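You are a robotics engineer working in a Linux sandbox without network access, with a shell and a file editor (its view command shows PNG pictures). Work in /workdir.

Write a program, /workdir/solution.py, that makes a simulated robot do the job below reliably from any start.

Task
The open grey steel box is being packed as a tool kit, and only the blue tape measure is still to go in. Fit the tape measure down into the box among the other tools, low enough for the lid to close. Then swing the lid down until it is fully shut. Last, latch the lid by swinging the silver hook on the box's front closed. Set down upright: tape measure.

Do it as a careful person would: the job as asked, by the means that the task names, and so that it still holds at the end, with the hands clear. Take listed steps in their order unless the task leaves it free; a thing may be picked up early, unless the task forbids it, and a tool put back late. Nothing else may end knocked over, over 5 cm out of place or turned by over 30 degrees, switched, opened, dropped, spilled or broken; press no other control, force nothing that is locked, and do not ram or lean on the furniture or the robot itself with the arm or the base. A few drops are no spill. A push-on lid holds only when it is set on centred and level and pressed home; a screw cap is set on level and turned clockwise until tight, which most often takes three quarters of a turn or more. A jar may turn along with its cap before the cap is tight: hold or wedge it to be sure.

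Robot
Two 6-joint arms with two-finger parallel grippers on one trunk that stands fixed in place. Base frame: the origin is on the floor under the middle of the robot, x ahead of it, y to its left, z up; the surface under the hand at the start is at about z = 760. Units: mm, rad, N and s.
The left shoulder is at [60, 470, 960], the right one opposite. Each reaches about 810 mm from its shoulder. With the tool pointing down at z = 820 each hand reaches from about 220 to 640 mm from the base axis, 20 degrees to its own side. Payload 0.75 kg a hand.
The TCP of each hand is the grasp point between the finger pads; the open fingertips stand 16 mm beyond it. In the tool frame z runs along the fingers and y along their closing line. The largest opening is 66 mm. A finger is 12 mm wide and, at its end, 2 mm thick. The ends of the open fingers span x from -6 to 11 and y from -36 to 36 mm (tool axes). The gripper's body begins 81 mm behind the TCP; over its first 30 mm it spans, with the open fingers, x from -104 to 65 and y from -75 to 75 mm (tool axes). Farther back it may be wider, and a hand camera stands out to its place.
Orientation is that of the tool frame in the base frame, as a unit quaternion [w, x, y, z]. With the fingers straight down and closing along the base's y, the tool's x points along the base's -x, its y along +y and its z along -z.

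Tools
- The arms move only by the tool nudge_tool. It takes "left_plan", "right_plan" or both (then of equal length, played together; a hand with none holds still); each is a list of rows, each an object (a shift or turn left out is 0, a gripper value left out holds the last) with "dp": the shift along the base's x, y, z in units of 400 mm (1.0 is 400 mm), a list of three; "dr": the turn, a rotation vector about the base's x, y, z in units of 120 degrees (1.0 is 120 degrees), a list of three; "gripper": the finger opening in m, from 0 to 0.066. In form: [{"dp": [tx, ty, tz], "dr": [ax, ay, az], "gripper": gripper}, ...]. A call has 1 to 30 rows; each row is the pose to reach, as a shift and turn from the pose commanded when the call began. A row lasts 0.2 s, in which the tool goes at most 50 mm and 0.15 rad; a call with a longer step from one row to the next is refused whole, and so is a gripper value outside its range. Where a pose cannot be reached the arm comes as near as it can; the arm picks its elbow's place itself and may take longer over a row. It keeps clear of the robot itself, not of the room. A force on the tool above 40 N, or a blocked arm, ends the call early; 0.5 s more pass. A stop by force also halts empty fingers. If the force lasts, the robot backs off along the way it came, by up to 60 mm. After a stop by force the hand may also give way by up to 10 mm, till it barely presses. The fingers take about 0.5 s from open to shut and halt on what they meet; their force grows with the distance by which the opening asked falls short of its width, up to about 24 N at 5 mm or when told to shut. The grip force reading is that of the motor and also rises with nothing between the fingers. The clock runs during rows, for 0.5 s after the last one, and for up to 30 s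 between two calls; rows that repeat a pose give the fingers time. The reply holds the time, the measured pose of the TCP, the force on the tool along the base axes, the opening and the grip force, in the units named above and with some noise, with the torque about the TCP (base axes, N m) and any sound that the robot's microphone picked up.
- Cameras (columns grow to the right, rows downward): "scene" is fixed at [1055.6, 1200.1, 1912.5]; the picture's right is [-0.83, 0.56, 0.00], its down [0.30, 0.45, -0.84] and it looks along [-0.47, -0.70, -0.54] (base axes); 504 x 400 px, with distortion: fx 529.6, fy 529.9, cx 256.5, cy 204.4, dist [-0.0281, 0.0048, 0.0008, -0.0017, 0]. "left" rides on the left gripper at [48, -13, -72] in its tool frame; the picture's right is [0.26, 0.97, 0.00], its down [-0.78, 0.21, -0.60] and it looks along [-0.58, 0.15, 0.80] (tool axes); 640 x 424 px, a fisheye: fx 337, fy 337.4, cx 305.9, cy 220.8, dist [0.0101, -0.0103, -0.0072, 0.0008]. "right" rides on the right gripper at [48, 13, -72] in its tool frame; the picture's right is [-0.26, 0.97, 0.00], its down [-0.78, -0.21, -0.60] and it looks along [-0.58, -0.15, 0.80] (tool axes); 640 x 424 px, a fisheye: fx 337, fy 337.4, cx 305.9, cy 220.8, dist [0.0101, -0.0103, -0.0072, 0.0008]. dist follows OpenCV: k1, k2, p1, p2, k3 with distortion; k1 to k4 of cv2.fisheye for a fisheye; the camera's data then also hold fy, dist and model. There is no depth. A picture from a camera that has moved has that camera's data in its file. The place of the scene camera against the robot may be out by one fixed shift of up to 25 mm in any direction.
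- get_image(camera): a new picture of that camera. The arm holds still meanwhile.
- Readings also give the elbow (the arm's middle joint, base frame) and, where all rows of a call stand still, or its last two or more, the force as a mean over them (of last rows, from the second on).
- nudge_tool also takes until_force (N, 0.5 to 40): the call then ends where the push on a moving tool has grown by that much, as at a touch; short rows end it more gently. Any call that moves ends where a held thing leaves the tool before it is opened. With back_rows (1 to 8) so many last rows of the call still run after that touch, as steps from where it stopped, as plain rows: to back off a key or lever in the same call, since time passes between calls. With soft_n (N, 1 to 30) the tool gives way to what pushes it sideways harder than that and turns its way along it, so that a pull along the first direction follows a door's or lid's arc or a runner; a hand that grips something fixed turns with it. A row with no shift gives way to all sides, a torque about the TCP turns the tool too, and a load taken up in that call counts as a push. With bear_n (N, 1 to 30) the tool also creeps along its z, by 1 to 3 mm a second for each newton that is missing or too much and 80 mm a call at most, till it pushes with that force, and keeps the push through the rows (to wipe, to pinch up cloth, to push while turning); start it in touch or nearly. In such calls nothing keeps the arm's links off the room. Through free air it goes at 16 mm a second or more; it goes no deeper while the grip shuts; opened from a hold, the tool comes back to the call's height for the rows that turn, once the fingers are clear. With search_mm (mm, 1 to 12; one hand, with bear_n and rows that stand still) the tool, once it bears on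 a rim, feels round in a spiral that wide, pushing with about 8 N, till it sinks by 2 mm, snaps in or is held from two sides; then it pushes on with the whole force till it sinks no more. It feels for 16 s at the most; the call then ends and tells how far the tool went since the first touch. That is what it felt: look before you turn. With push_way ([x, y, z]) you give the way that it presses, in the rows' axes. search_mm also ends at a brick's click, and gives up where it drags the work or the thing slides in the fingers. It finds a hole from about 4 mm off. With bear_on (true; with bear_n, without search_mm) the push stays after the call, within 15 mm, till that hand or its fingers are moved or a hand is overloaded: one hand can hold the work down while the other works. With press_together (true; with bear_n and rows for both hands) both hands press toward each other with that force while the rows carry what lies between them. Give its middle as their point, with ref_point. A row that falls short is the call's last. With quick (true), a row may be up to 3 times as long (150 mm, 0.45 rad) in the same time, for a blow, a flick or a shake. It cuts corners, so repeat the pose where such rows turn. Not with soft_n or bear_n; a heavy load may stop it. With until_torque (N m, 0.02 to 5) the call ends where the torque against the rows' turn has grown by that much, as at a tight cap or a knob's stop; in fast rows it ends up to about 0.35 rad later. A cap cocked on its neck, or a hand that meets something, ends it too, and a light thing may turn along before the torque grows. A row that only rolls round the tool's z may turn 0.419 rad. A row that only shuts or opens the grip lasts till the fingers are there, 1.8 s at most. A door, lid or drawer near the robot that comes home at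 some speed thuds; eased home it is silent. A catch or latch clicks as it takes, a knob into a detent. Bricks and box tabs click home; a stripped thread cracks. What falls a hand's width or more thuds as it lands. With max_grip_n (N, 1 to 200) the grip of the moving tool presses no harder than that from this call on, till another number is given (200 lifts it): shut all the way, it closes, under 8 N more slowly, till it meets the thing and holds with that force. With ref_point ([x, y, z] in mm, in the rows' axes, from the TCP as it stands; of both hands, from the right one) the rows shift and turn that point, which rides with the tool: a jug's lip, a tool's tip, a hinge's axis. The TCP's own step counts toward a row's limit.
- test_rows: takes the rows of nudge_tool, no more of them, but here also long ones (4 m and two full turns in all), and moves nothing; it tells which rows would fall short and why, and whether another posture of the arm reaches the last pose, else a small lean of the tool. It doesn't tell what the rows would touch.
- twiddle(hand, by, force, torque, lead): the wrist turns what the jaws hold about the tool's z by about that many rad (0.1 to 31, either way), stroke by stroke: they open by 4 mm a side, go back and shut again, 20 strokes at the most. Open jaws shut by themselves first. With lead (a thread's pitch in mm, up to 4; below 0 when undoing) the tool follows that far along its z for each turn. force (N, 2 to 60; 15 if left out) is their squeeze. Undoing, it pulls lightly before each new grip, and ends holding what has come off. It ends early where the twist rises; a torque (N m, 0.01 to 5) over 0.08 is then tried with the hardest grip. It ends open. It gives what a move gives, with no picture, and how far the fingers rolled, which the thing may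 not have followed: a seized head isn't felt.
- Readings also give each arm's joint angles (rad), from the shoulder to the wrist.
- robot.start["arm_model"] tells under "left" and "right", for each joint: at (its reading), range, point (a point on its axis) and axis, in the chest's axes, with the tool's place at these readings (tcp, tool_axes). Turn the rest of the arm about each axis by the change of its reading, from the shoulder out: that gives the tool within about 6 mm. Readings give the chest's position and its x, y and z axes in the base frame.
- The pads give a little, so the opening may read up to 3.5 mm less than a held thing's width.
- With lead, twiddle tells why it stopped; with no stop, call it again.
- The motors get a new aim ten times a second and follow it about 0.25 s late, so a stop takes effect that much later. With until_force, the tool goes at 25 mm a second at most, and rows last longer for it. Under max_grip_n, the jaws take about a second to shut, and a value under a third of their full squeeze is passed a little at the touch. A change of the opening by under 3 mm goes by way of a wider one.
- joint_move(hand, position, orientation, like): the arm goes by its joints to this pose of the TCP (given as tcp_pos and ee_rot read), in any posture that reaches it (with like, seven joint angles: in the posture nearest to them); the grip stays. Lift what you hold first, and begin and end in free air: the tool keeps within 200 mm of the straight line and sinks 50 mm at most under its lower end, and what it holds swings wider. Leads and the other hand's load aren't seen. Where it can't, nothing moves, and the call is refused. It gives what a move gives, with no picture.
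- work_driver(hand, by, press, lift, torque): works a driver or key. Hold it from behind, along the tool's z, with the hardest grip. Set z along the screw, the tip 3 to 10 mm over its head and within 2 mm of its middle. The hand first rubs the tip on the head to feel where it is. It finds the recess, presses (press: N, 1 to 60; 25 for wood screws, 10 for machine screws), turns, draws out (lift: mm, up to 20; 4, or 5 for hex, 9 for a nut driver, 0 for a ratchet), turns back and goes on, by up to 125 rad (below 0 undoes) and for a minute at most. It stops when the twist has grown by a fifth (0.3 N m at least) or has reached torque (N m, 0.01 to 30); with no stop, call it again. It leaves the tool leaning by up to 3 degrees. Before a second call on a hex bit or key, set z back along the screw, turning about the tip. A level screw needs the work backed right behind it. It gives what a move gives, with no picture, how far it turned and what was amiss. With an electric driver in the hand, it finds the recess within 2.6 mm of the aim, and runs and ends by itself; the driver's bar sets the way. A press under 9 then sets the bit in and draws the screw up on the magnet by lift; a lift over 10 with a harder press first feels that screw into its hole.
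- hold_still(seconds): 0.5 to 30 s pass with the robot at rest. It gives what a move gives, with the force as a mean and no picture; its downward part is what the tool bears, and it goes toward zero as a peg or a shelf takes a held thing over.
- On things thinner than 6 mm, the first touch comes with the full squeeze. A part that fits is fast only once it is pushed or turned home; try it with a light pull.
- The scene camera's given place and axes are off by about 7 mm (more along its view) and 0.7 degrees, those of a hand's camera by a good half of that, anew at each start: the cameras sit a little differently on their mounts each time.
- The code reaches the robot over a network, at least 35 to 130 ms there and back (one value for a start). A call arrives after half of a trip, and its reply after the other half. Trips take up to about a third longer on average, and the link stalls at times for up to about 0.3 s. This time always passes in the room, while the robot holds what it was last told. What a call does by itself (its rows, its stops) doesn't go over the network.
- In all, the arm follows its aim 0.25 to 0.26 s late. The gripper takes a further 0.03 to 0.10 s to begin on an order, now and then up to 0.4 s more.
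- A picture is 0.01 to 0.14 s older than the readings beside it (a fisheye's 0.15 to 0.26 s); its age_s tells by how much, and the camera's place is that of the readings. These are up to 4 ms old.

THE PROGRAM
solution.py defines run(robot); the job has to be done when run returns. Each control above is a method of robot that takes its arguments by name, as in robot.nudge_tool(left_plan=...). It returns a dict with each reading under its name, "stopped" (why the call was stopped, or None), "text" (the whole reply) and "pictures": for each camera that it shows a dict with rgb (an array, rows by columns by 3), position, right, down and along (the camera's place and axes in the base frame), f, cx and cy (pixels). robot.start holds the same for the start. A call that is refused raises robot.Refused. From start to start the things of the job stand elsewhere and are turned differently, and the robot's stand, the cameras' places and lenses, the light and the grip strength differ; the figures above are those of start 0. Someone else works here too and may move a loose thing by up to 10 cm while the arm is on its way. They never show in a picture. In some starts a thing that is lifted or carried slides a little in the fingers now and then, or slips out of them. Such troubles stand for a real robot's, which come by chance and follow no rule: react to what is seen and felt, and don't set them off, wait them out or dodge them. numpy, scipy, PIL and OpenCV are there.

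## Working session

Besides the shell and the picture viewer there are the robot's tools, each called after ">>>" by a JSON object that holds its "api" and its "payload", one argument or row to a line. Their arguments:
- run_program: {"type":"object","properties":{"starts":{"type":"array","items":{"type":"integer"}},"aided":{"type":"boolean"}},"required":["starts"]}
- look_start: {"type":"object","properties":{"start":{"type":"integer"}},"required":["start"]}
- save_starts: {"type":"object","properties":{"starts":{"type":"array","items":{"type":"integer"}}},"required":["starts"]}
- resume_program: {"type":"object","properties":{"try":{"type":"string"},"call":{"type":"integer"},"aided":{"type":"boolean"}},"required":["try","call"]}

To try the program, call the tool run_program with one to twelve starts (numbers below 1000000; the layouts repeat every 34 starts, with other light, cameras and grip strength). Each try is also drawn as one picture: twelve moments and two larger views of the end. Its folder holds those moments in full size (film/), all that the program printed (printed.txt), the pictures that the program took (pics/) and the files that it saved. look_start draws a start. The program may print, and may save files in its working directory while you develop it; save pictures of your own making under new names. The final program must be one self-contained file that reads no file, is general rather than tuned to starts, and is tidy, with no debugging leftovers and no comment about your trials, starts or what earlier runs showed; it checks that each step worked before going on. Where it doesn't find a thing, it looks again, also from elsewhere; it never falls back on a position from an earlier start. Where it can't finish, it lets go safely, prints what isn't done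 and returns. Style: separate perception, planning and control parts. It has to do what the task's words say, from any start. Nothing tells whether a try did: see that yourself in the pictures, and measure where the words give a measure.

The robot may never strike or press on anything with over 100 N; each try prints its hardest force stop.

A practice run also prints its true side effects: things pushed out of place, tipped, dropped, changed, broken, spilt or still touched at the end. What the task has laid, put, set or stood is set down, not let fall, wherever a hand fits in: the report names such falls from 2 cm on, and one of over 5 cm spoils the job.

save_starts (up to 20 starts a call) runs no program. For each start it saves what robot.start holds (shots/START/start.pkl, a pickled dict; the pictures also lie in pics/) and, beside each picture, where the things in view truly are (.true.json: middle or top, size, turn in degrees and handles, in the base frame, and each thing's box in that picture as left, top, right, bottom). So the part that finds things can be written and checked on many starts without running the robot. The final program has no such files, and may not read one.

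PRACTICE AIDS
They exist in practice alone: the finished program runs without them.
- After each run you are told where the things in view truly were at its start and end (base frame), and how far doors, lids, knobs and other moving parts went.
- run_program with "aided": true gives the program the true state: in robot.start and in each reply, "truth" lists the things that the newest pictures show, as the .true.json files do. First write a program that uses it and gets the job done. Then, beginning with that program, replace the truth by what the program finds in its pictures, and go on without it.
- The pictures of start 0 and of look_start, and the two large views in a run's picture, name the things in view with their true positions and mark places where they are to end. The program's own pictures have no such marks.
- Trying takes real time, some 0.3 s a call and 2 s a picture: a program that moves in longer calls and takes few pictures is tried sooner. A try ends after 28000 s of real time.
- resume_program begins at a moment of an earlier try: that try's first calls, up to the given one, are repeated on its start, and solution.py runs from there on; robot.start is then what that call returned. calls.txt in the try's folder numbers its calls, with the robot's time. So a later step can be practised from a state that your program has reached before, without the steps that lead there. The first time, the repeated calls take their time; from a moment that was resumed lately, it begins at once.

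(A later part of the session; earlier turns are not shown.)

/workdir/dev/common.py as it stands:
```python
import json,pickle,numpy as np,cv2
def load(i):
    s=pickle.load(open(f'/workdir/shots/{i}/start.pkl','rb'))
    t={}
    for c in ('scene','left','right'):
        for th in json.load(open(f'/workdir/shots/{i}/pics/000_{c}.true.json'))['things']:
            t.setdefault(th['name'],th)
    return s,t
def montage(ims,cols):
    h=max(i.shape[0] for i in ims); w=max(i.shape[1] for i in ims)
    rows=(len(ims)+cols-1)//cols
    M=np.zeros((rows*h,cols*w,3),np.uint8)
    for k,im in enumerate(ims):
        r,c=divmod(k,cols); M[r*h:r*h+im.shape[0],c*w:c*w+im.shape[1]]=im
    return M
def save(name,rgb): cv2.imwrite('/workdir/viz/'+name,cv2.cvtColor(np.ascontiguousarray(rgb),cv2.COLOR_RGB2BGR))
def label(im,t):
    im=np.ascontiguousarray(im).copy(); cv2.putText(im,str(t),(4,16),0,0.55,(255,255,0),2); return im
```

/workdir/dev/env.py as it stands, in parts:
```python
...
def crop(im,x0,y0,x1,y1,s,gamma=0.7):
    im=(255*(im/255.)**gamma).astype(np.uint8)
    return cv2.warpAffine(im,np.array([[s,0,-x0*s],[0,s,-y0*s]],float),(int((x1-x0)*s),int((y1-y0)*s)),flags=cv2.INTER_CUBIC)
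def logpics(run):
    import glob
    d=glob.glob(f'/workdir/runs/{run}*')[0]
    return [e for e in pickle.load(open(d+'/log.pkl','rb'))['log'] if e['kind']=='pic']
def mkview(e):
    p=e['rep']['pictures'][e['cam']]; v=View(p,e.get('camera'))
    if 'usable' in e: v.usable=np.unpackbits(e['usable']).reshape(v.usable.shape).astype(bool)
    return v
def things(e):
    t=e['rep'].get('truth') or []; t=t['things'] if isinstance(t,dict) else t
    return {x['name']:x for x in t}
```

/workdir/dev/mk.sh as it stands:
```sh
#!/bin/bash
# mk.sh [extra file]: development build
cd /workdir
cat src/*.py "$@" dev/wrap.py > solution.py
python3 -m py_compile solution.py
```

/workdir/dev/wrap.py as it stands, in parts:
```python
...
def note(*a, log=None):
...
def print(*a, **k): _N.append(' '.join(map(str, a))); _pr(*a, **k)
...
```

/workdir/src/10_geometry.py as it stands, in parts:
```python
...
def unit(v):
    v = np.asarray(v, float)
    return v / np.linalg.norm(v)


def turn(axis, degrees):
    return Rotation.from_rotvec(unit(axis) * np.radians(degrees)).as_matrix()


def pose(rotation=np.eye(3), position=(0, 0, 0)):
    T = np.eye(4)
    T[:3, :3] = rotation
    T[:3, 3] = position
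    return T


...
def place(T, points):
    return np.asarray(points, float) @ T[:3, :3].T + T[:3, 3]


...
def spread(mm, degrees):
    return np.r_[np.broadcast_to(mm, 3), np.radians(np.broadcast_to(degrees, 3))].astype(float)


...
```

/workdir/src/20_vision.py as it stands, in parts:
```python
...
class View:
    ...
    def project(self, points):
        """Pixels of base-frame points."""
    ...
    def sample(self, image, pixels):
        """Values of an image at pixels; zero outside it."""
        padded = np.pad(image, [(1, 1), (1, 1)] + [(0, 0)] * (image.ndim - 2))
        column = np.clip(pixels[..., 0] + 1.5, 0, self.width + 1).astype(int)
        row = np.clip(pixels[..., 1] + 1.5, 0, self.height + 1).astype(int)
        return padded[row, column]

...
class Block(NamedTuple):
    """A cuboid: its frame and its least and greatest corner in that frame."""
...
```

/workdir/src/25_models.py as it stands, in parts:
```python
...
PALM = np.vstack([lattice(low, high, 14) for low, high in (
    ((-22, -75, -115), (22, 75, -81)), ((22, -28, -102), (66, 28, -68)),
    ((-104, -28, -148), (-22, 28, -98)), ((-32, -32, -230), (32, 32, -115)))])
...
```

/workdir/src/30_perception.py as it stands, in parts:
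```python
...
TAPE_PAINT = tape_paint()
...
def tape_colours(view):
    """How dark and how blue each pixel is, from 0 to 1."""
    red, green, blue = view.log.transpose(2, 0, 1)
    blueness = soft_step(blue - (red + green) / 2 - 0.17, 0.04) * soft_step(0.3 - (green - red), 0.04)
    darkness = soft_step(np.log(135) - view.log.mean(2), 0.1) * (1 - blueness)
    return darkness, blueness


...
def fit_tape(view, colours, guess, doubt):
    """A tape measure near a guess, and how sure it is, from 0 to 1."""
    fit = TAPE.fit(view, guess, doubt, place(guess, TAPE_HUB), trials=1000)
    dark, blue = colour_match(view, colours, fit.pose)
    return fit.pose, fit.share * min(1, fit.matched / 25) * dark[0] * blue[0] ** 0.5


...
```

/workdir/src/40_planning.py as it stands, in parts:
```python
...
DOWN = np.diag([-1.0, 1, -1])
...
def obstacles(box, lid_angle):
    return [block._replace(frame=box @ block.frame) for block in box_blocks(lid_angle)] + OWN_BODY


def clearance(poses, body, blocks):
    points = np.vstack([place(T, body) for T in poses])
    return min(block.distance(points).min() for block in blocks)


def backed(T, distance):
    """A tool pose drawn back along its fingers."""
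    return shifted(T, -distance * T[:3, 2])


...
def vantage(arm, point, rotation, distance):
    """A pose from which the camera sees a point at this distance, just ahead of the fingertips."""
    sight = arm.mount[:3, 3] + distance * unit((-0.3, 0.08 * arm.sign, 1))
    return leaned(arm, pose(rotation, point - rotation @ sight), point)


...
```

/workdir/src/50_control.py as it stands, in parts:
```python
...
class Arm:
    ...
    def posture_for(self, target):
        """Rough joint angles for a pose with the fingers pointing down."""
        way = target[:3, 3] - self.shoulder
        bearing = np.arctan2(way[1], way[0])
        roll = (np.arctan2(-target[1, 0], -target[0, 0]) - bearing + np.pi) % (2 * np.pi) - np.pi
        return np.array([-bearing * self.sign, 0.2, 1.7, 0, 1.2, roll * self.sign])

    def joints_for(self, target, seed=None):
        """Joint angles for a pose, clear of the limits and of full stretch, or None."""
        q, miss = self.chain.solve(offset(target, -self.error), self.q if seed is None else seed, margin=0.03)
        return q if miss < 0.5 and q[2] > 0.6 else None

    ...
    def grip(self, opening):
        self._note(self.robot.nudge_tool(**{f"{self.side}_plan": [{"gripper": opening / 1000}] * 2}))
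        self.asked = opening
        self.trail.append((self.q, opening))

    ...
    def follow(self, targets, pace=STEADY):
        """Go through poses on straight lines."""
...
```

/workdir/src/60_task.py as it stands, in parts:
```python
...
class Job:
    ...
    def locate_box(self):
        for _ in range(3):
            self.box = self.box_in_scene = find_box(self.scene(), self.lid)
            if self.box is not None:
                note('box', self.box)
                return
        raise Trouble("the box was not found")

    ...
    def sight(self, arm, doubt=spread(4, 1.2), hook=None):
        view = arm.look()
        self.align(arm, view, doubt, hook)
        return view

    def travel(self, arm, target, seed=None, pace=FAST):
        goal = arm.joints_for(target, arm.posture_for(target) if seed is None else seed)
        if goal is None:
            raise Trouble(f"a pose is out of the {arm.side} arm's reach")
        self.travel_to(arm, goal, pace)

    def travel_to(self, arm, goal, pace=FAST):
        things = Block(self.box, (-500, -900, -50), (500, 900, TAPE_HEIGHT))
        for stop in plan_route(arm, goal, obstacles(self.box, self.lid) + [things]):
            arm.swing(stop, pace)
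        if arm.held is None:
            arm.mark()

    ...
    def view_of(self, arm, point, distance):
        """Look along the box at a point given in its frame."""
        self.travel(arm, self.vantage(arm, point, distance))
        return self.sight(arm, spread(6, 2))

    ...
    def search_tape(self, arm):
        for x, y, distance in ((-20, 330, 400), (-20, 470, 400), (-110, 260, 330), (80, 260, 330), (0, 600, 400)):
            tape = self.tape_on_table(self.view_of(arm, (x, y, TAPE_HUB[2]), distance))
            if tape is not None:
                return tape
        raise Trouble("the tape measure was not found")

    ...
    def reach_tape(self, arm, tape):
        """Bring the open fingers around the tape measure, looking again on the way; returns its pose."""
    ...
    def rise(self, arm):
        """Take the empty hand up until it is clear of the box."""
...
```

View /workdir/viz/a.png

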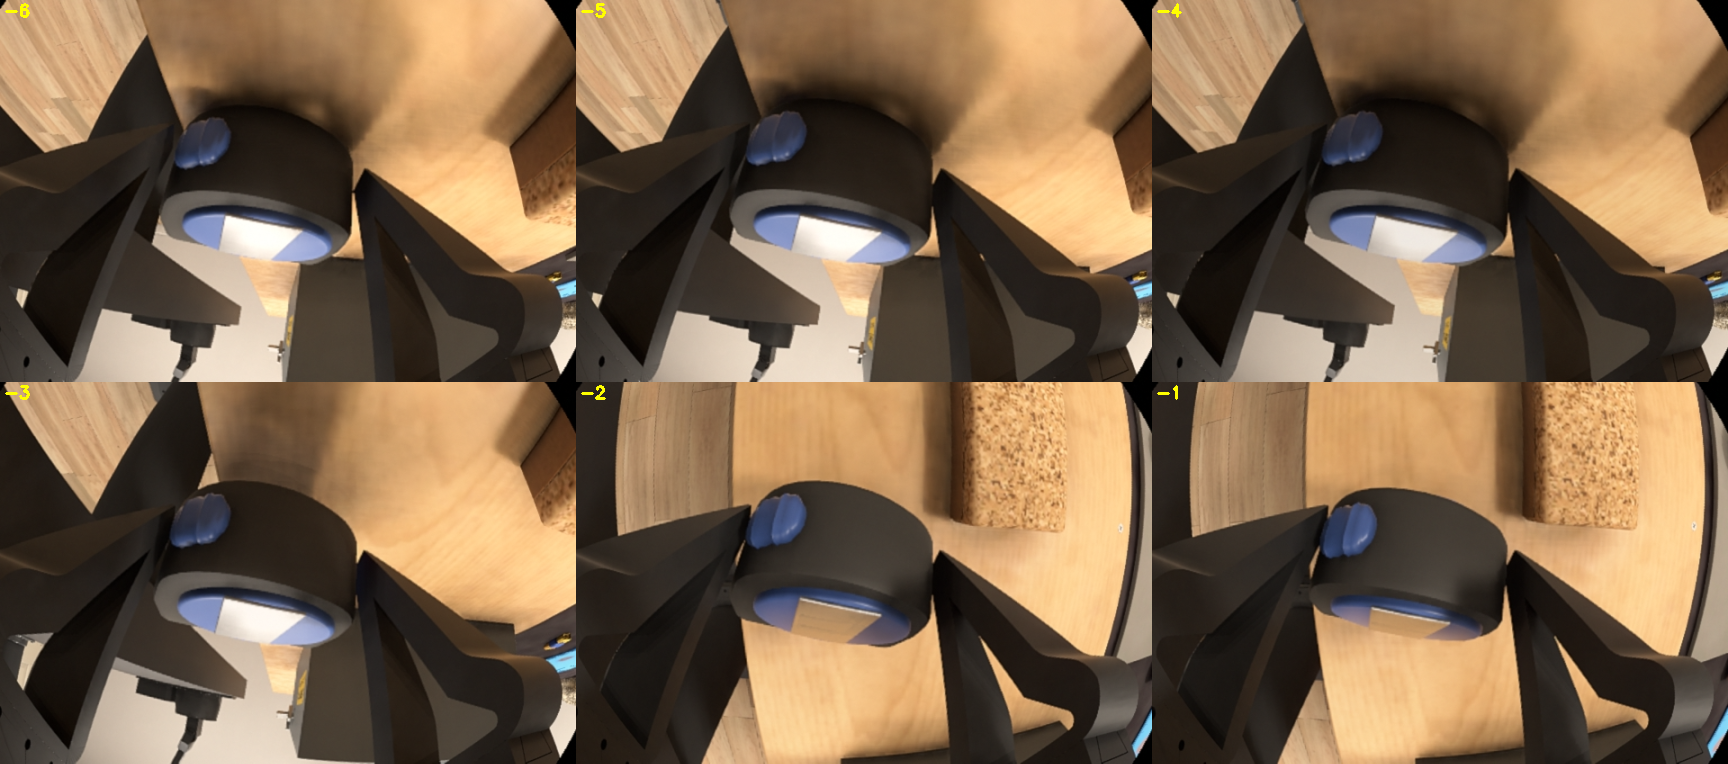

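```bash
cd /workdir/dev; cat > t29.py <<'E'
from env import *
def chroma(L): r,g,b=L.T; return np.c_[b-(r+g)/2,g-r,np.exp(L.mean(1))]
for r in ['019_start60']+[x.split('/')[-1] for x in sorted(glob.glob('/workdir/runs/01[789]_*'))]:
    P=[e for e in logpics(r) if e['cam']=='left' and 'box' in e]
    e=P[1]; v=mkview(e); t=things(e).get('tape measure')
    if not t: continue
    T=pose(turn(Z,t['yaw']),(*t['centre'][:2],760))
    T,s=fit_tape(v,tape_colours(v),T,spread((8,8,2),(1,1,4)))
    out=[]
    for paint in (TAPE_PAINT[0],TAPE_PAINT[1][:9],TAPE_PAINT[1][9:]):
        w=paint[:,1]@T[:3,:3].T@unit(v.camera[:3,3]-T[:3,3])>.25
        out.append(np.median(chroma(v.sample(v.log,v.project(place(T,paint[w,0])))),0) if w.any() else np.zeros(3))
    f=chroma(v.log[~v.usable]); f=f[f[:,2]>35]
    a=chroma(v.log[v.usable]); 
    print(r[4:],'%.2f'%s,'dark',out[0],'button',out[1],'disc',out[2],'finger',np.median(f,0),'all',np.median(a,0))
E
python3 t29.py
```

```text
start60 0.47 dark [-0.22 -0.15 76.65] button [  0.33   0.1  141.51] disc [  0.04  -0.1  118.01] finger [-0.14 -0.1  61.37] all [ -0.2   -0.12 132.9 ]
start0 0.49 dark [-0.06 -0.01 96.6 ] button [  0.5    0.22 129.32] disc [0. 0. 0.] finger [-0.03 -0.01 60.  ] all [ -0.07  -0.02 141.97]
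start1 0.53 dark [ -0.08  -0.04 108.37] button [  0.44   0.21 164.61] disc [  0.    -0.07 105.14] finger [-0.07 -0.03 63.04] all [ -0.12  -0.04 142.94]
start14 0.51 dark [ -0.1   -0.1  117.61] button [  0.43   0.14 142.91] disc [-0.03 -0.14 97.8 ] finger [-0.08 -0.07 61.45] all [ -0.12  -0.08 143.67]
start2 0.37 dark [ -0.12  -0.12 123.44] button [  0.43   0.14 170.78] disc [0. 0. 0.] finger [-0.08 -0.07 73.1 ] all [ -0.12  -0.07 158.84]
start25 0.37 dark [ -0.12  -0.12 123.44] button [  0.43   0.14 170.78] disc [0. 0. 0.] finger [-0.08 -0.07 73.1 ] all [ -0.12  -0.07 158.84]
start28 0.29 dark [ -0.13  -0.11 135.99] button [  0.44   0.17 179.55] disc [0. 0. 0.] finger [-0.07 -0.06 82.06] all [ -0.11  -0.04 169.08]
start5 0.43 dark [ -0.09  -0.06 111.85] button [  0.4    0.15 181.56] disc [ -0.02  -0.11 107.61] finger [-0.07 -0.06 73.69] all [ -0.12  -0.07 160.32]
start6 0.43 dark [ -0.15  -0.11 103.58] button [  0.32   0.12 198.34] disc [0. 0. 0.] finger [-0.09 -0.05 65.88] all [ -0.14  -0.05 150.8 ]
start37 0.00 dark [0. 0. 1.] button [0. 0. 1.] disc [0. 0. 0.] finger [-0.08 -0.06 56.77] all [-0.01  0.01 91.21]
start38 0.33 dark [ -0.1   -0.04 123.74] button [  0.43   0.19 161.63] disc [ -0.06  -0.11 119.44] finger [-0.08 -0.03 68.56] all [ -0.12  -0.03 165.1 ]
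start41 0.12 dark [ -0.08  -0.04 105.1 ] button [0. 0. 1.] disc [0. 0. 0.] finger [-0.07 -0.04 60.21] all [ -0.11  -0.06 147.8 ]
start42 0.53 dark [-0.08 -0.03 97.  ] button [  0.44   0.19 164.65] disc [  0.04  -0.05 124.87] finger [-0.07 -0.03 67.01] all [ -0.11  -0.05 142.33]
start43 0.00 dark [0. 0. 1.] button [0. 0. 1.] disc [0. 0. 0.] finger [-0.11 -0.09 68.95] all [ -0.17  -0.08 131.04]
start44 0.55 dark [ -0.13  -0.1  107.1 ] button [  0.41   0.14 144.58] disc [ -0.05  -0.14 110.09] finger [-0.11 -0.09 64.55] all [ -0.15  -0.11 136.29]
start45 0.36 dark [ -0.14  -0.08 124.28] button [  0.43   0.18 174.73] disc [0. 0. 0.] finger [-0.08 -0.05 69.03] all [ -0.12  -0.05 170.48]
start46 0.37 dark [ -0.12  -0.07 110.03] button [  0.41   0.18 203.12] disc [0. 0. 0.] finger [-0.06 -0.03 77.59] all [ -0.1   -0.02 178.49]
start47 0.44 dark [ -0.05  -0.   103.05] button [  0.49   0.23 112.02] disc [0. 0. 0.] finger [-0.04 -0.01 57.21] all [ -0.09  -0.01 126.17]
start49 0.46 dark [-0.15 -0.08 93.83] button [  0.36   0.15 176.24] disc [0. 0. 0.] finger [-0.08 -0.03 66.62] all [ -0.13  -0.04 152.69]
start50 0.44 dark [ -0.13  -0.08 116.71] button [  0.41   0.16 152.15] disc [0. 0. 0.] finger [-0.1  -0.06 64.8 ] all [ -0.15  -0.07 144.54]
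start51 0.00 dark [0. 0. 1.] button [0. 0. 1.] disc [0. 0. 1.] finger [-0.13 -0.1  57.19] all [-0.06 -0.04 96.43]
start52 0.47 dark [ -0.14  -0.09 105.63] button [  0.39   0.15 148.72] disc [ -0.08  -0.13 100.21] finger [-0.12 -0.08 63.16] all [ -0.17  -0.1  148.38]
start54 0.52 dark [-0.15 -0.1  85.81] button [  0.41   0.16 160.68] disc [0. 0. 0.] finger [-0.09 -0.07 61.29] all [ -0.14  -0.09 140.63]
start55 0.57 dark [ -0.12  -0.06 103.41] button [  0.42   0.18 164.53] disc [ -0.03  -0.11 106.91] finger [-0.1  -0.06 62.34] all [ -0.15  -0.07 139.64]
start56 0.38 dark [-0.12 -0.06 92.42] button [  0.41   0.17 153.05] disc [0. 0. 0.] finger [-0.09 -0.05 64.99] all [ -0.14  -0.06 141.76]
start57 0.51 dark [-0.14 -0.1  89.85] button [  0.41   0.17 179.04] disc [0. 0. 0.] finger [-0.08 -0.06 67.25] all [ -0.13  -0.07 150.84]
start58 0.57 dark [ -0.1   -0.08 106.41] button [  0.43   0.17 163.11] disc [ -0.07  -0.12 113.99] finger [-0.08 -0.05 64.04] all [ -0.12  -0.07 151.67]
start60 0.47 dark [-0.22 -0.15 76.65] button [  0.33   0.1  141.51] disc [  0.04  -0.1  118.01] finger [-0.14 -0.1  61.37] all [ -0.2   -0.12 132.9 ]
start61 0.55 dark [ -0.13  -0.08 106.3 ] button [  0.39   0.14 171.21] disc [ -0.04  -0.14 122.58] finger [-0.09 -0.07 62.76] all [ -0.15  -0.09 141.27]
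start62 0.52 dark [ -0.02  -0.02 113.56] button [  0.52   0.21 143.78] disc [0. 0. 0.] finger [-0.01 -0.02 69.84] all [ -0.05  -0.03 133.75]
start63 0.58 dark [-0.19 -0.11 89.46] button [  0.36   0.14 147.49] disc [-0.11 -0.14 97.8 ] finger [-0.13 -0.08 63.04] all [ -0.18  -0.1  137.11]
start64 0.56 dark [-0.16 -0.12 98.66] button [  0.35   0.12 171.97] disc [0. 0. 0.] finger [-0.13 -0.09 64.47] all [ -0.19  -0.1  134.47]
start65 0.38 dark [ -0.12  -0.09 116.78] button [  0.4    0.15 172.8 ] disc [0. 0. 0.] finger [-0.06 -0.04 69.93] all [ -0.11  -0.06 149.5 ]
```

```bash
cd /workdir/dev; cat > e8.py <<'E'

def tt():
    t = _L.truth or []; t = t['things'] if isinstance(t, dict) else t; t = {x['name']: x for x in t}.get('tape measure')
    return t and (t['centre'],t['yaw'],t['tilt'])
def topple(job,rng,kind):
    arm=job.left; job.locate_box()
    tape=job.reach_tape(arm,job.search_tape(arm)); arm.grip(0)
    arm.follow([backed(arm.pose,50)])
    for k in range(200):
        if kind==0: R=turn(Y,rng.choice((-1,1))*rng.uniform(56,62)); h=rng.uniform(65,72)
        else: R=turn(X,rng.choice((-1,1))*rng.uniform(25,40))@turn(Y,rng.uniform(-30,30)); h=rng.uniform(75,120)
        p=place(job.box,(rng.uniform(-30,40),rng.uniform(250,320),h))
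        T=pose(turn(Z,rng.uniform(0,360))@DOWN@R,p); q=arm.joints_for(T,arm.posture_for(T))
        if q is not None and q[4]>.4 and clearance([T,backed(T,70)],PALM,obstacles(job.box,job.lid)+[Block(job.box,(-500,-900,-50),(500,900,30))])>8: break
    job.travel_to(arm,q); arm.grip(66); arm.follow([backed(arm.pose,70)]); job.rise(arm)
def run(robot):
    job=Job(robot); arm=job.left; rng=np.random.default_rng(int(robot.start['pictures']['scene']['rgb'].sum()))
    topple(job,rng,int(rng.random()<.4))
    for x, y, distance in ((-20, 330, 400), (-20, 470, 400)):
        job.view_of(arm,(x,y,33),distance); note(tt())
    c=np.array(tt()[0])
    for yaw in (-90,0,-135):
        try:
            job.travel(arm,vantage(arm,c,job.box[:3,:3]@turn(Z,yaw)@DOWN,260)); job.sight(arm,spread(6,2))
        except Trouble as t: note(str(t))
E
./mk.sh dev/e8.py
```

```text
(no output)
```

>>> {"api": "run_program", "payload": {
  "starts": [1,2,3,4,5,6,12,14,19,37,38,41],
  "aided": true
}}

```text
start 1: the program ran to its end; ended at 65 s after 31 calls; force stops 0; side effects: none; picture: runs/022_start1/film.png
truly, at the start (base frame, mm): tape measure middle [386.0, 187.0, 793.0], turned 1.0 degrees; safe box top [351.0, -73.0, 764.0], turned -93.0 degrees; battery box lid middle [499.0, -80.0, 980.0], turned to 105.0 degrees (shut 0.0, open 105.0); battery box hook middle [241.0, -93.0, 857.0], turned to 70.0 degrees (shut 0.0, open 70.0); sanding block middle [350.0, 310.0, 775.0], turned -90.0 degrees; black propeller middle [611.0, -397.0, 874.0], turned -134.0 degrees; motor bell middle [627.0, -413.0, 874.0], turned to 0.0 degrees (shut 0.0, open 360.0)
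truly, at the end (base frame, mm): tape measure middle [413.0, 153.0, 793.0], turned -82.0 degrees; safe box top [351.0, -83.0, 764.0], turned -93.0 degrees; battery box lid middle [499.0, -88.0, 980.0], turned to 105.0 degrees (shut 0.0, open 105.0); battery box hook middle [242.0, -103.0, 857.0], turned to 70.0 degrees (shut 0.0, open 70.0); sanding block middle [350.0, 310.0, 775.0], turned -90.0 degrees; torch middle [356.0, 8.0, 786.0], turned -93.0 degrees; stubby screwdriver middle [397.0, -30.0, 780.0], turned -93.0 degrees; solder reel middle [555.0, 335.0, 779.0], turned -90.0 degrees; plug adapter middle [581.0, 47.0, 764.0], turned -75.0 degrees; steel battery box middle [351.0, -83.0, 821.0], turned -93.0 degrees; cross screwdriver middle [720.0, 113.0, 775.0], turned 3.0 degrees; iron's cord middle [708.0, 253.0, 772.0]; soldering iron middle [768.0, 180.0, 803.0], turned 0.0 degrees; pliers middle [585.0, -83.0, 768.0], turned -8.0 degrees; heat-proof soldering slab top [700.0, 338.0, 766.0], turned -90.0 degrees; iron cradle middle [755.0, 180.0, 788.0], turned 0.0 degrees
truly, parts that move: battery box lid turns from 0 (shut) to 105 (open) degrees: 105 at the start, 105 to 105 on the way, 105 at the end; battery box hook turns from 0 (shut) to 70 (open) degrees: 70 at the start, 70 to 70 on the way, 70 at the end; motor bell turns from 0 (shut) to 360 (open) degrees: 0 at the start, 0 to 0 on the way, 0 at the end

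start 2: the program ran to its end; ended at 68 s after 31 calls; force stops 0; side effects: tape measure tipped; picture: runs/022_start2/film.png
truly, at the start (base frame, mm): tape measure middle [533.0, 333.0, 793.0], turned -141.0 degrees; safe box top [470.0, 0.0, 764.0], turned -90.0 degrees; battery box lid middle [618.0, 1.0, 980.0], turned to 105.0 degrees (shut 0.0, open 105.0); battery box hook middle [361.0, -26.0, 857.0], turned to 70.0 degrees (shut 0.0, open 70.0); sanding block middle [450.0, 410.0, 775.0], turned -90.0 degrees
truly, at the end (base frame, mm): tape measure middle [465.0, 326.0, 793.0], turned -58.0 degrees; safe box top [470.0, 0.0, 764.0], turned -90.0 degrees; battery box lid middle [618.0, 1.0, 980.0], turned to 105.0 degrees (shut 0.0, open 105.0); battery box hook middle [361.0, -26.0, 857.0], turned to 70.0 degrees (shut 0.0, open 70.0); sanding block middle [449.0, 422.0, 775.0], turned -89.0 degrees; solder reel middle [655.0, 435.0, 779.0], turned -90.0 degrees; torch middle [470.0, 90.0, 786.0], turned -90.0 degrees; stubby screwdriver middle [513.0, 55.0, 780.0], turned -90.0 degrees; plug adapter middle [681.0, 147.0, 764.0], turned -75.0 degrees; iron's cord middle [808.0, 353.0, 772.0]; heat-proof soldering slab top [800.0, 438.0, 766.0], turned -90.0 degrees; steel battery box middle [470.0, 0.0, 821.0], turned -90.0 degrees; cross screwdriver middle [820.0, 213.0, 775.0], turned 3.0 degrees; soldering iron middle [868.0, 280.0, 803.0], turned 0.0 degrees; flux pen middle [851.0, 428.0, 773.0], turned 6.0 degrees; hot air tool middle [808.0, 513.0, 789.0], turned -170.0 degrees
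truly, parts that move: battery box lid turns from 0 (shut) to 105 (open) degrees: 105 at the start, 105 to 105 on the way, 105 at the end; battery box hook turns from 0 (shut) to 70 (open) degrees: 70 at the start, 70 to 70 on the way, 70 at the end; hot air switch slides from 0 (shut) to 10 (open) mm: 0 at the start, 0 to 0 on the way, 0 at the end

start 3: the program ran to its end; ended at 57 s after 28 calls; force stops 0; side effects: tape measure tipped; picture: runs/022_start3/film.png
truly, at the start (base frame, mm): tape measure middle [267.0, 380.0, 793.0], turned -81.0 degrees; safe box top [370.0, 0.0, 764.0], turned -90.0 degrees; battery box lid middle [518.0, 1.0, 980.0], turned to 105.0 degrees (shut 0.0, open 105.0); battery box hook middle [261.0, -26.0, 857.0], turned to 70.0 degrees (shut 0.0, open 70.0); sanding block middle [350.0, 410.0, 775.0], turned -90.0 degrees
truly, at the end (base frame, mm): tape measure middle [390.0, 301.0, 793.0], turned 102.0 degrees; safe box top [370.0, 0.0, 764.0], turned -90.0 degrees; battery box lid middle [518.0, 1.0, 980.0], turned to 105.0 degrees (shut 0.0, open 105.0); battery box hook middle [261.0, -26.0, 857.0], turned to 70.0 degrees (shut 0.0, open 70.0); sanding block middle [350.0, 410.0, 775.0], turned -90.0 degrees; solder reel middle [555.0, 435.0, 779.0], turned -90.0 degrees; torch middle [370.0, 90.0, 786.0], turned -90.0 degrees; stubby screwdriver middle [413.0, 55.0, 780.0], turned -90.0 degrees; plug adapter middle [581.0, 147.0, 764.0], turned -75.0 degrees; iron's cord middle [708.0, 353.0, 772.0]; steel battery box middle [370.0, 0.0, 821.0], turned -90.0 degrees; heat-proof soldering slab top [700.0, 438.0, 766.0], turned -90.0 degrees; cross screwdriver middle [720.0, 213.0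, 775.0], turned 3.0 degrees; soldering iron middle [768.0, 280.0, 803.0], turned 0.0 degrees; flux pen middle [751.0, 428.0, 773.0], turned 6.0 degrees; iron cradle middle [755.0, 280.0, 788.0], turned 0.0 degrees
truly, parts that move: battery box lid turns from 0 (shut) to 105 (open) degrees: 105 at the start, 105 to 105 on the way, 105 at the end; battery box hook turns from 0 (shut) to 70 (open) degrees: 70 at the start, 70 to 70 on the way, 70 at the end

start 4: the program ran to its end; ended at 56 s after 28 calls; force stops 0; side effects: tape measure was dropped, not set down; tape measure was let fall 5 cm into its place; picture: runs/022_start4/film.png
truly, at the start (base frame, mm): tape measure middle [503.0, 245.0, 793.0], turned -177.0 degrees; safe box top [420.0, -50.0, 764.0], turned -90.0 degrees; battery box lid middle [568.0, -49.0, 980.0], turned to 105.0 degrees (shut 0.0, open 105.0); battery box hook middle [311.0, -76.0, 857.0], turned to 70.0 degrees (shut 0.0, open 70.0); sanding block middle [400.0, 360.0, 775.0], turned -90.0 degrees
truly, at the end (base frame, mm): tape measure middle [417.0, 254.0, 793.0], turned 167.0 degrees; safe box top [422.0, -63.0, 764.0], turned -89.0 degrees; battery box lid middle [569.0, -59.0, 980.0], turned to 105.0 degrees (shut 0.0, open 105.0); battery box hook middle [313.0, -90.0, 857.0], turned to 70.0 degrees (shut 0.0, open 70.0); sanding block middle [400.0, 360.0, 775.0], turned -90.0 degrees; solder reel middle [605.0, 385.0, 779.0], turned -90.0 degrees; torch middle [420.0, 28.0, 786.0], turned -89.0 degrees; stubby screwdriver middle [464.0, -7.0, 780.0], turned -89.0 degrees; plug adapter middle [631.0, 97.0, 764.0], turned -75.0 degrees; steel battery box middle [422.0, -63.0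, 821.0], turned -89.0 degrees; iron's cord middle [758.0, 303.0, 772.0]; heat-proof soldering slab top [750.0, 388.0, 766.0], turned -90.0 degrees; cross screwdriver middle [770.0, 163.0, 775.0], turned 3.0 degrees; soldering iron middle [818.0, 230.0, 803.0], turned 0.0 degrees; pliers middle [635.0, -33.0, 768.0], turned -8.0 degrees; iron cradle middle [805.0, 230.0, 788.0], turned 0.0 degrees
truly, parts that move: battery box lid turns from 0 (shut) to 105 (open) degrees: 105 at the start, 105 to 105 on the way, 105 at the end; battery box hook turns from 0 (shut) to 70 (open) degrees: 70 at the start, 70 to 70 on the way, 70 at the end

start 5: the program ran to its end; ended at 71 s after 34 calls; force stops 0; side effects: tape measure tipped; picture: runs/022_start5/film.png
truly, at the start (base frame, mm): tape measure middle [269.0, 131.0, 793.0], turned -172.0 degrees; safe box top [370.0, -100.0, 764.0], turned -90.0 degrees; battery box lid middle [518.0, -99.0, 980.0], turned to 105.0 degrees (shut 0.0, open 105.0); battery box hook middle [261.0, -126.0, 857.0], turned to 70.0 degrees (shut 0.0, open 70.0); sanding block middle [350.0, 310.0, 775.0], turned -90.0 degrees; black propeller middle [611.0, -397.0, 874.0], turned -134.0 degrees; motor bell middle [627.0, -413.0, 874.0], turned to 0.0 degrees (shut 0.0, open 360.0)
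truly, at the end (base frame, mm): tape measure middle [413.0, 235.0, 793.0], turned -101.0 degrees; safe box top [370.0, -100.0, 764.0], turned -90.0 degrees; battery box lid middle [518.0, -99.0, 980.0], turned to 105.0 degrees (shut 0.0, open 105.0); battery box hook middle [261.0, -126.0, 857.0], turned to 70.0 degrees (shut 0.0, open 70.0); sanding block middle [350.0, 310.0, 775.0], turned -90.0 degrees; solder reel middle [555.0, 335.0, 779.0], turned -90.0 degrees; plug adapter middle [581.0, 47.0, 764.0], turned -75.0 degrees; torch middle [370.0, -10.0, 786.0], turned -90.0 degrees; iron's cord middle [708.0, 253.0, 772.0]; stubby screwdriver middle [413.0, -45.0, 780.0], turned -90.0 degrees; heat-proof soldering slab top [700.0, 338.0, 766.0], turned -90.0 degrees; soldering iron middle [768.0, 180.0, 803.0], turned 0.0 degrees; cross screwdriver middle [720.0, 113.0, 775.0], turned 3.0 degrees; flux pen middle [751.0, 328.0, 773.0], turned 6.0 degrees; iron cradle middle [755.0, 180.0, 788.0], turned 0.0 degrees; steel battery box middle [370.0, -100.0, 821.0], turned -90.0 degrees
truly, parts that move: battery box lid turns from 0 (shut) to 105 (open) degrees: 105 at the start, 105 to 105 on the way, 105 at the end; battery box hook turns from 0 (shut) to 70 (open) degrees: 70 at the start, 70 to 70 on the way, 70 at the end; motor bell turns from 0 (shut) to 360 (open) degrees: 0 at the start, 0 to 0 on the way, 0 at the end; hot air switch slides from 0 (shut) to 10 (open) mm: 0 at the start, 0 to 0 on the way, 0 at the end

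start 6: the program ran to its end; ended at 62 s after 29 calls; force stops 0; side effects: tape measure tipped; picture: runs/022_start6/film.png
truly, at the start (base frame, mm): tape measure middle [411.0, 210.0, 793.0], turned -14.0 degrees; safe box top [322.0, -93.0, 764.0], turned -89.0 degrees; battery box lid middle [470.0, -88.0, 980.0], turned to 105.0 degrees (shut 0.0, open 105.0); battery box hook middle [214.0, -121.0, 857.0], turned to 70.0 degrees (shut 0.0, open 70.0); sanding block middle [350.0, 360.0, 775.0], turned -90.0 degrees; black propeller middle [611.0, -347.0, 874.0], turned -134.0 degrees; motor bell middle [627.0, -363.0, 874.0], turned to 0.0 degrees (shut 0.0, open 360.0)
truly, at the end (base frame, mm): tape measure middle [312.0, 266.0, 793.0], turned 78.0 degrees; safe box top [322.0, -93.0, 764.0], turned -89.0 degrees; battery box lid middle [470.0, -88.0, 980.0], turned to 105.0 degrees (shut 0.0, open 105.0); battery box hook middle [214.0, -121.0, 857.0], turned to 70.0 degrees (shut 0.0, open 70.0); sanding block middle [353.0, 368.0, 775.0], turned -92.0 degrees; solder reel middle [555.0, 385.0, 779.0], turned -90.0 degrees; torch middle [320.0, -3.0, 786.0], turned -89.0 degrees; stubby screwdriver middle [364.0, -37.0, 780.0], turned -89.0 degrees; plug adapter middle [581.0, 97.0, 764.0], turned -75.0 degrees; steel battery box middle [322.0, -93.0, 821.0], turned -89.0 degrees; iron's cord middle [708.0, 303.0, 772.0]; heat-proof soldering slab top [700.0, 388.0, 766.0], turned -90.0 degrees; black propeller middle [611.0, -347.0, 874.0], turned -134.0 degrees; cross screwdriver middle [720.0, 163.0, 775.0], turned 3.0 degrees; motor bell middle [627.0, -363.0, 874.0], turned to 0.0 degrees (shut 0.0, open 360.0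)
truly, parts that move: battery box lid turns from 0 (shut) to 105 (open) degrees: 105 at the start, 105 to 105 on the way, 105 at the end; battery box hook turns from 0 (shut) to 70 (open) degrees: 70 at the start, 70 to 70 on the way, 70 at the end; motor bell turns from 0 (shut) to 360 (open) degrees: 0 at the start, 0 to 0 on the way, 0 at the end

start 12: the program ran to its end; ended at 64 s after 29 calls; force stops 0; side effects: tape measure tipped; picture: runs/022_start12/film.png
truly, at the start (base frame, mm): tape measure middle [359.0, 296.0, 793.0], turned -60.0 degrees; safe box top [370.0, 0.0, 764.0], turned -90.0 degrees; battery box lid middle [518.0, 1.0, 980.0], turned to 105.0 degrees (shut 0.0, open 105.0); battery box hook middle [261.0, -26.0, 857.0], turned to 70.0 degrees (shut 0.0, open 70.0); sanding block middle [350.0, 410.0, 775.0], turned -90.0 degrees
truly, at the end (base frame, mm): tape measure middle [305.0, 285.0, 793.0], turned 168.0 degrees; safe box top [370.0, 0.0, 764.0], turned -90.0 degrees; battery box lid middle [518.0, 1.0, 980.0], turned to 105.0 degrees (shut 0.0, open 105.0); battery box hook middle [261.0, -26.0, 857.0], turned to 70.0 degrees (shut 0.0, open 70.0); sanding block middle [375.0, 451.0, 775.0], turned -81.0 degrees; torch middle [370.0, 90.0, 786.0], turned -90.0 degrees; stubby screwdriver middle [413.0, 55.0, 780.0], turned -90.0 degrees; steel battery box middle [370.0, 0.0, 821.0], turned -90.0 degrees; plug adapter middle [581.0, 147.0, 764.0], turned -75.0 degrees; iron's cord middle [708.0, 353.0, 772.0]; pliers middle [585.0, 17.0, 768.0], turned -8.0 degrees; cross screwdriver middle [720.0, 213.0, 775.0], turned 3.0 degrees
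truly, parts that move: battery box lid turns from 0 (shut) to 105 (open) degrees: 105 at the start, 105 to 105 on the way, 105 at the end; battery box hook turns from 0 (shut) to 70 (open) degrees: 70 at the start, 70 to 70 on the way, 70 at the end

start 14: the program ran to its end; ended at 36 s after 16 calls; force stops 0; side effects: tape measure was dropped, not set down; tape measure was let fall 5 cm into its place; picture: runs/022_start14/film.png
truly, at the start (base frame, mm): tape measure middle [330.0, 145.0, 793.0], turned -157.0 degrees; safe box top [395.0, -147.0, 764.0], turned -86.0 degrees; battery box lid middle [542.0, -135.0, 980.0], turned to 105.0 degrees (shut 0.0, open 105.0); battery box hook middle [288.0, -180.0, 857.0], turned to 70.0 degrees (shut 0.0, open 70.0); sanding block middle [400.0, 260.0, 775.0], turned -90.0 degrees
truly, at the end (base frame, mm): tape measure middle [434.0, 183.0, 793.0], turned 35.0 degrees; safe box top [395.0, -147.0, 764.0], turned -86.0 degrees; battery box lid middle [542.0, -135.0, 980.0], turned to 105.0 degrees (shut 0.0, open 105.0); battery box hook middle [288.0, -180.0, 857.0], turned to 70.0 degrees (shut 0.0, open 70.0); sanding block middle [400.0, 266.0, 775.0], turned -90.0 degrees; solder reel middle [605.0, 285.0, 779.0], turned -90.0 degrees; torch middle [388.0, -57.0, 786.0], turned -86.0 degrees; stubby screwdriver middle [434.0, -89.0, 780.0], turned -86.0 degrees; plug adapter middle [631.0, -3.0, 764.0], turned -75.0 degrees; steel battery box middle [395.0, -147.0, 821.0], turned -86.0 degrees; iron's cord middle [758.0, 203.0, 772.0]; heat-proof soldering slab top [750.0, 288.0, 766.0], turned -90.0 degrees; cross screwdriver middle [770.0, 63.0, 775.0], turned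 3.0 degrees; soldering iron middle [818.0, 130.0, 803.0], turned 0.0 degrees; iron cradle middle [805.0, 130.0, 788.0], turned 0.0 degrees; flux pen middle [801.0, 278.0, 773.0], turned 6.0 degrees
truly, parts that move: battery box lid turns from 0 (shut) to 105 (open) degrees: 105 at the start, 105 to 105 on the way, 105 at the end; battery box hook turns from 0 (shut) to 70 (open) degrees: 70 at the start, 70 to 70 on the way, 70 at the end
Traceback (most recent call last):
  File "solution.py", line 1404, in run
    try: _run(_L)
         ~~~~^^^^
  File "solution.py", line 1346, in run
    topple(job,rng,int(rng.random()<.4))
    ~~~~~~^^^^^^^^^^^^^^^^^^^^^^^^^^^^^^
  File "solution.py", line 1343, in topple
    job.travel_to(arm,q); arm.grip(66); arm.follow([backed(arm.pose,70)]); job.rise(arm)
                                        ~~~~~~~~~~^^^^^^^^^^^^^^^^^^^^^^^
  File "solution.py", line 977, in follow
    raise Trouble(f"a pose is out of the {self.side} arm's reach")
<run_path>.Trouble: a pose is out of the left arm's reach

start 19: the program ran to its end; ended at 63 s after 31 calls; force stops 0; side effects: tape measure tipped; picture: runs/022_start19/film.png
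truly, at the start (base frame, mm): tape measure middle [308.0, 354.0, 793.0], turned 121.0 degrees; safe box top [411.0, -32.0, 764.0], turned -84.0 degrees; battery box lid middle [558.0, -14.0, 980.0], turned to 105.0 degrees (shut 0.0, open 105.0); battery box hook middle [306.0, -70.0, 857.0], turned to 70.0 degrees (shut 0.0, open 70.0); sanding block middle [400.0, 410.0, 775.0], turned -90.0 degrees
truly, at the end (base frame, mm): tape measure middle [338.0, 262.0, 793.0], turned 2.0 degrees; safe box top [411.0, -32.0, 764.0], turned -84.0 degrees; battery box lid middle [558.0, -14.0, 980.0], turned to 105.0 degrees (shut 0.0, open 105.0); battery box hook middle [306.0, -70.0, 857.0], turned to 70.0 degrees (shut 0.0, open 70.0); sanding block middle [434.0, 419.0, 775.0], turned -65.0 degrees; torch middle [401.0, 57.0, 786.0], turned -83.0 degrees; stubby screwdriver middle [448.0, 28.0, 780.0], turned -83.0 degrees; solder reel middle [605.0, 435.0, 779.0], turned -90.0 degrees; steel battery box middle [411.0, -32.0, 821.0], turned -84.0 degrees; plug adapter middle [631.0, 147.0, 764.0], turned -75.0 degrees; pliers middle [635.0, 17.0, 768.0], turned -8.0 degrees
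truly, parts that move: battery box lid turns from 0 (shut) to 105 (open) degrees: 105 at the start, 105 to 105 on the way, 105 at the end; battery box hook turns from 0 (shut) to 70 (open) degrees: 70 at the start, 70 to 70 on the way, 70 at the end

start 37: the program ran to its end; ended at 64 s after 31 calls; force stops 0; side effects: tape measure tipped; picture: runs/022_start37/film.png
truly, at the start (base frame, mm): tape measure middle [267.0, 380.0, 793.0], turned -81.0 degrees; safe box top [370.0, 0.0, 764.0], turned -90.0 degrees; battery box lid middle [518.0, 1.0, 980.0], turned to 105.0 degrees (shut 0.0, open 105.0); battery box hook middle [261.0, -26.0, 857.0], turned to 70.0 degrees (shut 0.0, open 70.0); sanding block middle [350.0, 410.0, 775.0], turned -90.0 degrees
truly, at the end (base frame, mm): tape measure middle [422.0, 287.0, 793.0], turned 45.0 degrees; safe box top [370.0, 0.0, 764.0], turned -90.0 degrees; battery box lid middle [518.0, 1.0, 980.0], turned to 105.0 degrees (shut 0.0, open 105.0); battery box hook middle [261.0, -26.0, 857.0], turned to 70.0 degrees (shut 0.0, open 70.0); sanding block middle [350.0, 410.0, 775.0], turned -90.0 degrees; solder reel middle [555.0, 435.0, 779.0], turned -90.0 degrees; plug adapter middle [581.0, 147.0, 764.0], turned -75.0 degrees; torch middle [370.0, 90.0, 786.0], turned -90.0 degrees; stubby screwdriver middle [413.0, 55.0, 780.0], turned -90.0 degrees; iron's cord middle [708.0, 353.0, 772.0]; cross screwdriver middle [720.0, 213.0, 775.0], turned 3.0 degrees; soldering iron middle [768.0, 280.0, 803.0], turned 0.0 degrees; steel battery box middle [370.0, 0.0, 821.0], turned -90.0 degrees; iron cradle middle [755.0, 280.0, 788.0], turned 0.0 degrees; pliers middle [585.0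, 17.0, 768.0], turned -8.0 degrees; hot air tool middle [708.0, 513.0, 789.0], turned -170.0 degrees
truly, parts that move: battery box lid turns from 0 (shut) to 105 (open) degrees: 105 at the start, 105 to 105 on the way, 105 at the end; battery box hook turns from 0 (shut) to 70 (open) degrees: 70 at the start, 70 to 70 on the way, 70 at the end

start 38: the program ran to its end; ended at 57 s after 29 calls; force stops 0; side effects: tape measure was dropped, not set down; tape measure was let fall 7 cm into its place; picture: runs/022_start38/film.png
truly, at the start (base frame, mm): tape measure middle [503.0, 245.0, 793.0], turned -177.0 degrees; safe box top [420.0, -50.0, 764.0], turned -90.0 degrees; battery box lid middle [568.0, -49.0, 980.0], turned to 105.0 degrees (shut 0.0, open 105.0); battery box hook middle [311.0, -76.0, 857.0], turned to 70.0 degrees (shut 0.0, open 70.0); sanding block middle [400.0, 360.0, 775.0], turned -90.0 degrees
truly, at the end (base frame, mm): tape measure middle [456.0, 220.0, 793.0], turned 166.0 degrees; safe box top [420.0, -50.0, 764.0], turned -90.0 degrees; battery box lid middle [568.0, -49.0, 980.0], turned to 105.0 degrees (shut 0.0, open 105.0); battery box hook middle [311.0, -76.0, 857.0], turned to 70.0 degrees (shut 0.0, open 70.0); sanding block middle [400.0, 360.0, 775.0], turned -90.0 degrees; solder reel middle [605.0, 385.0, 779.0], turned -90.0 degrees; torch middle [420.0, 40.0, 786.0], turned -90.0 degrees; stubby screwdriver middle [463.0, 5.0, 780.0], turned -90.0 degrees; plug adapter middle [631.0, 97.0, 764.0], turned -75.0 degrees; steel battery box middle [420.0, -50.0, 821.0], turned -90.0 degrees; iron's cord middle [758.0, 303.0, 772.0]; cross screwdriver middle [770.0, 163.0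, 775.0], turned 3.0 degrees; soldering iron middle [818.0, 230.0, 803.0], turned 0.0 degrees; pliers middle [635.0, -33.0, 768.0], turned -8.0 degrees; iron cradle middle [805.0, 230.0, 788.0], turned 0.0 degrees; flux pen middle [801.0, 378.0, 773.0], turned 6.0 degrees
truly, parts that move: battery box lid turns from 0 (shut) to 105 (open) degrees: 105 at the start, 105 to 105 on the way, 105 at the end; battery box hook turns from 0 (shut) to 70 (open) degrees: 70 at the start, 70 to 70 on the way, 70 at the end

start 41: the program ran to its end; ended at 65 s after 29 calls; force stops 0; side effects: tape measure tipped; sanding block was pushed out of place; picture: runs/022_start41/film.png
truly, at the start (base frame, mm): tape measure middle [298.0, 374.0, 793.0], turned 142.0 degrees; safe box top [420.0, -50.0, 764.0], turned -90.0 degrees; battery box lid middle [568.0, -49.0, 980.0], turned to 105.0 degrees (shut 0.0, open 105.0); battery box hook middle [311.0, -76.0, 857.0], turned to 70.0 degrees (shut 0.0, open 70.0); sanding block middle [400.0, 360.0, 775.0], turned -90.0 degrees
truly, at the end (base frame, mm): tape measure middle [407.0, 234.0, 794.0], turned -26.0 degrees; safe box top [420.0, -50.0, 764.0], turned -90.0 degrees; battery box lid middle [568.0, -49.0, 980.0], turned to 105.0 degrees (shut 0.0, open 105.0); battery box hook middle [311.0, -76.0, 857.0], turned to 70.0 degrees (shut 0.0, open 70.0); sanding block middle [321.0, 186.0, 775.0], turned -146.0 degrees; solder reel middle [605.0, 385.0, 779.0], turned -90.0 degrees; torch middle [420.0, 40.0, 786.0], turned -90.0 degrees; stubby screwdriver middle [463.0, 5.0, 780.0], turned -90.0 degrees; plug adapter middle [631.0, 97.0, 764.0], turned -75.0 degrees; steel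 battery box middle [420.0, -50.0, 821.0], turned -90.0 degrees; iron's cord middle [758.0, 303.0, 772.0]; cross screwdriver middle [770.0, 163.0, 775.0], turned 3.0 degrees; heat-proof soldering slab top [750.0, 388.0, 766.0], turned -90.0 degrees; soldering iron middle [818.0, 230.0, 803.0], turned 0.0 degrees; pliers middle [635.0, -33.0, 768.0], turned -8.0 degrees; iron cradle middle [805.0, 230.0, 788.0], turned 0.0 degrees
truly, parts that move: battery box lid turns from 0 (shut) to 105 (open) degrees: 105 at the start, 105 to 105 on the way, 105 at the end; battery box hook turns from 0 (shut) to 70 (open) degrees: 70 at the start, 70 to 70 on the way, 70 at the end
```

```bash
cd /workdir/dev; cat > t30.py <<'E'
from env import *
rows=[]
for r in sorted(glob.glob('/workdir/runs/022_*')):
    r=r.split('/')[-1]
    P=[e for e in logpics(r) if e['cam']=='left']
    k=[i for i,e in enumerate(P) if e['n']>12 and e['opening']>60 and 'tape measure' in things(e) and np.linalg.norm(e['tool'][:3,3]-things(e)['tape measure']['centre'])>120]
    if not k: continue
    P=P[k[0]:]; t=things(P[0])['tape measure']
    print(r,len(P),t['centre'],t['tilt'],[l for l in open('/workdir/runs/%s/notes.txt'%r) if 'stopped' in l or 'reach' in l])
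    if t['tilt']<10: continue
    row=[]
    for e in P[:5]:
        v=mkview(e); c=v.project(np.array(t['centre'])); row.append(crop(v.rgb,c[0]-60,c[1]-60,c[0]+60,c[1]+60,1.6,0.7)[:190,:190])
    rows.append(np.hstack(row+[row[0]*0]*(5-len(row))))
rows+=[rows[0]*0]*(len(rows)%2)
save('a.png',np.vstack([np.hstack(rows[i:i+2]) for i in range(0,len(rows),2)]))
E
python3 t30.py
```

```text
022_start1 5 [305.0, 285.0, 793.0] 155 []
022_start12 5 [305.0, 285.0, 793.0] 155 []
022_start19 5 [338.0, 262.0, 793.0] 155 []
022_start2 5 [465.0, 326.0, 793.0] 155 []
022_start3 5 [390.0, 301.0, 793.0] 155 []
022_start37 5 [422.0, 287.0, 793.0] 155 []
022_start38 5 [456.0, 220.0, 793.0] 1 []
022_start4 5 [417.0, 254.0, 793.0] 1 []
022_start41 5 [407.0, 234.0, 794.0] 103 []
022_start5 5 [413.0, 235.0, 793.0] 155 []
022_start6 5 [312.0, 266.0, 793.0] 155 []
```

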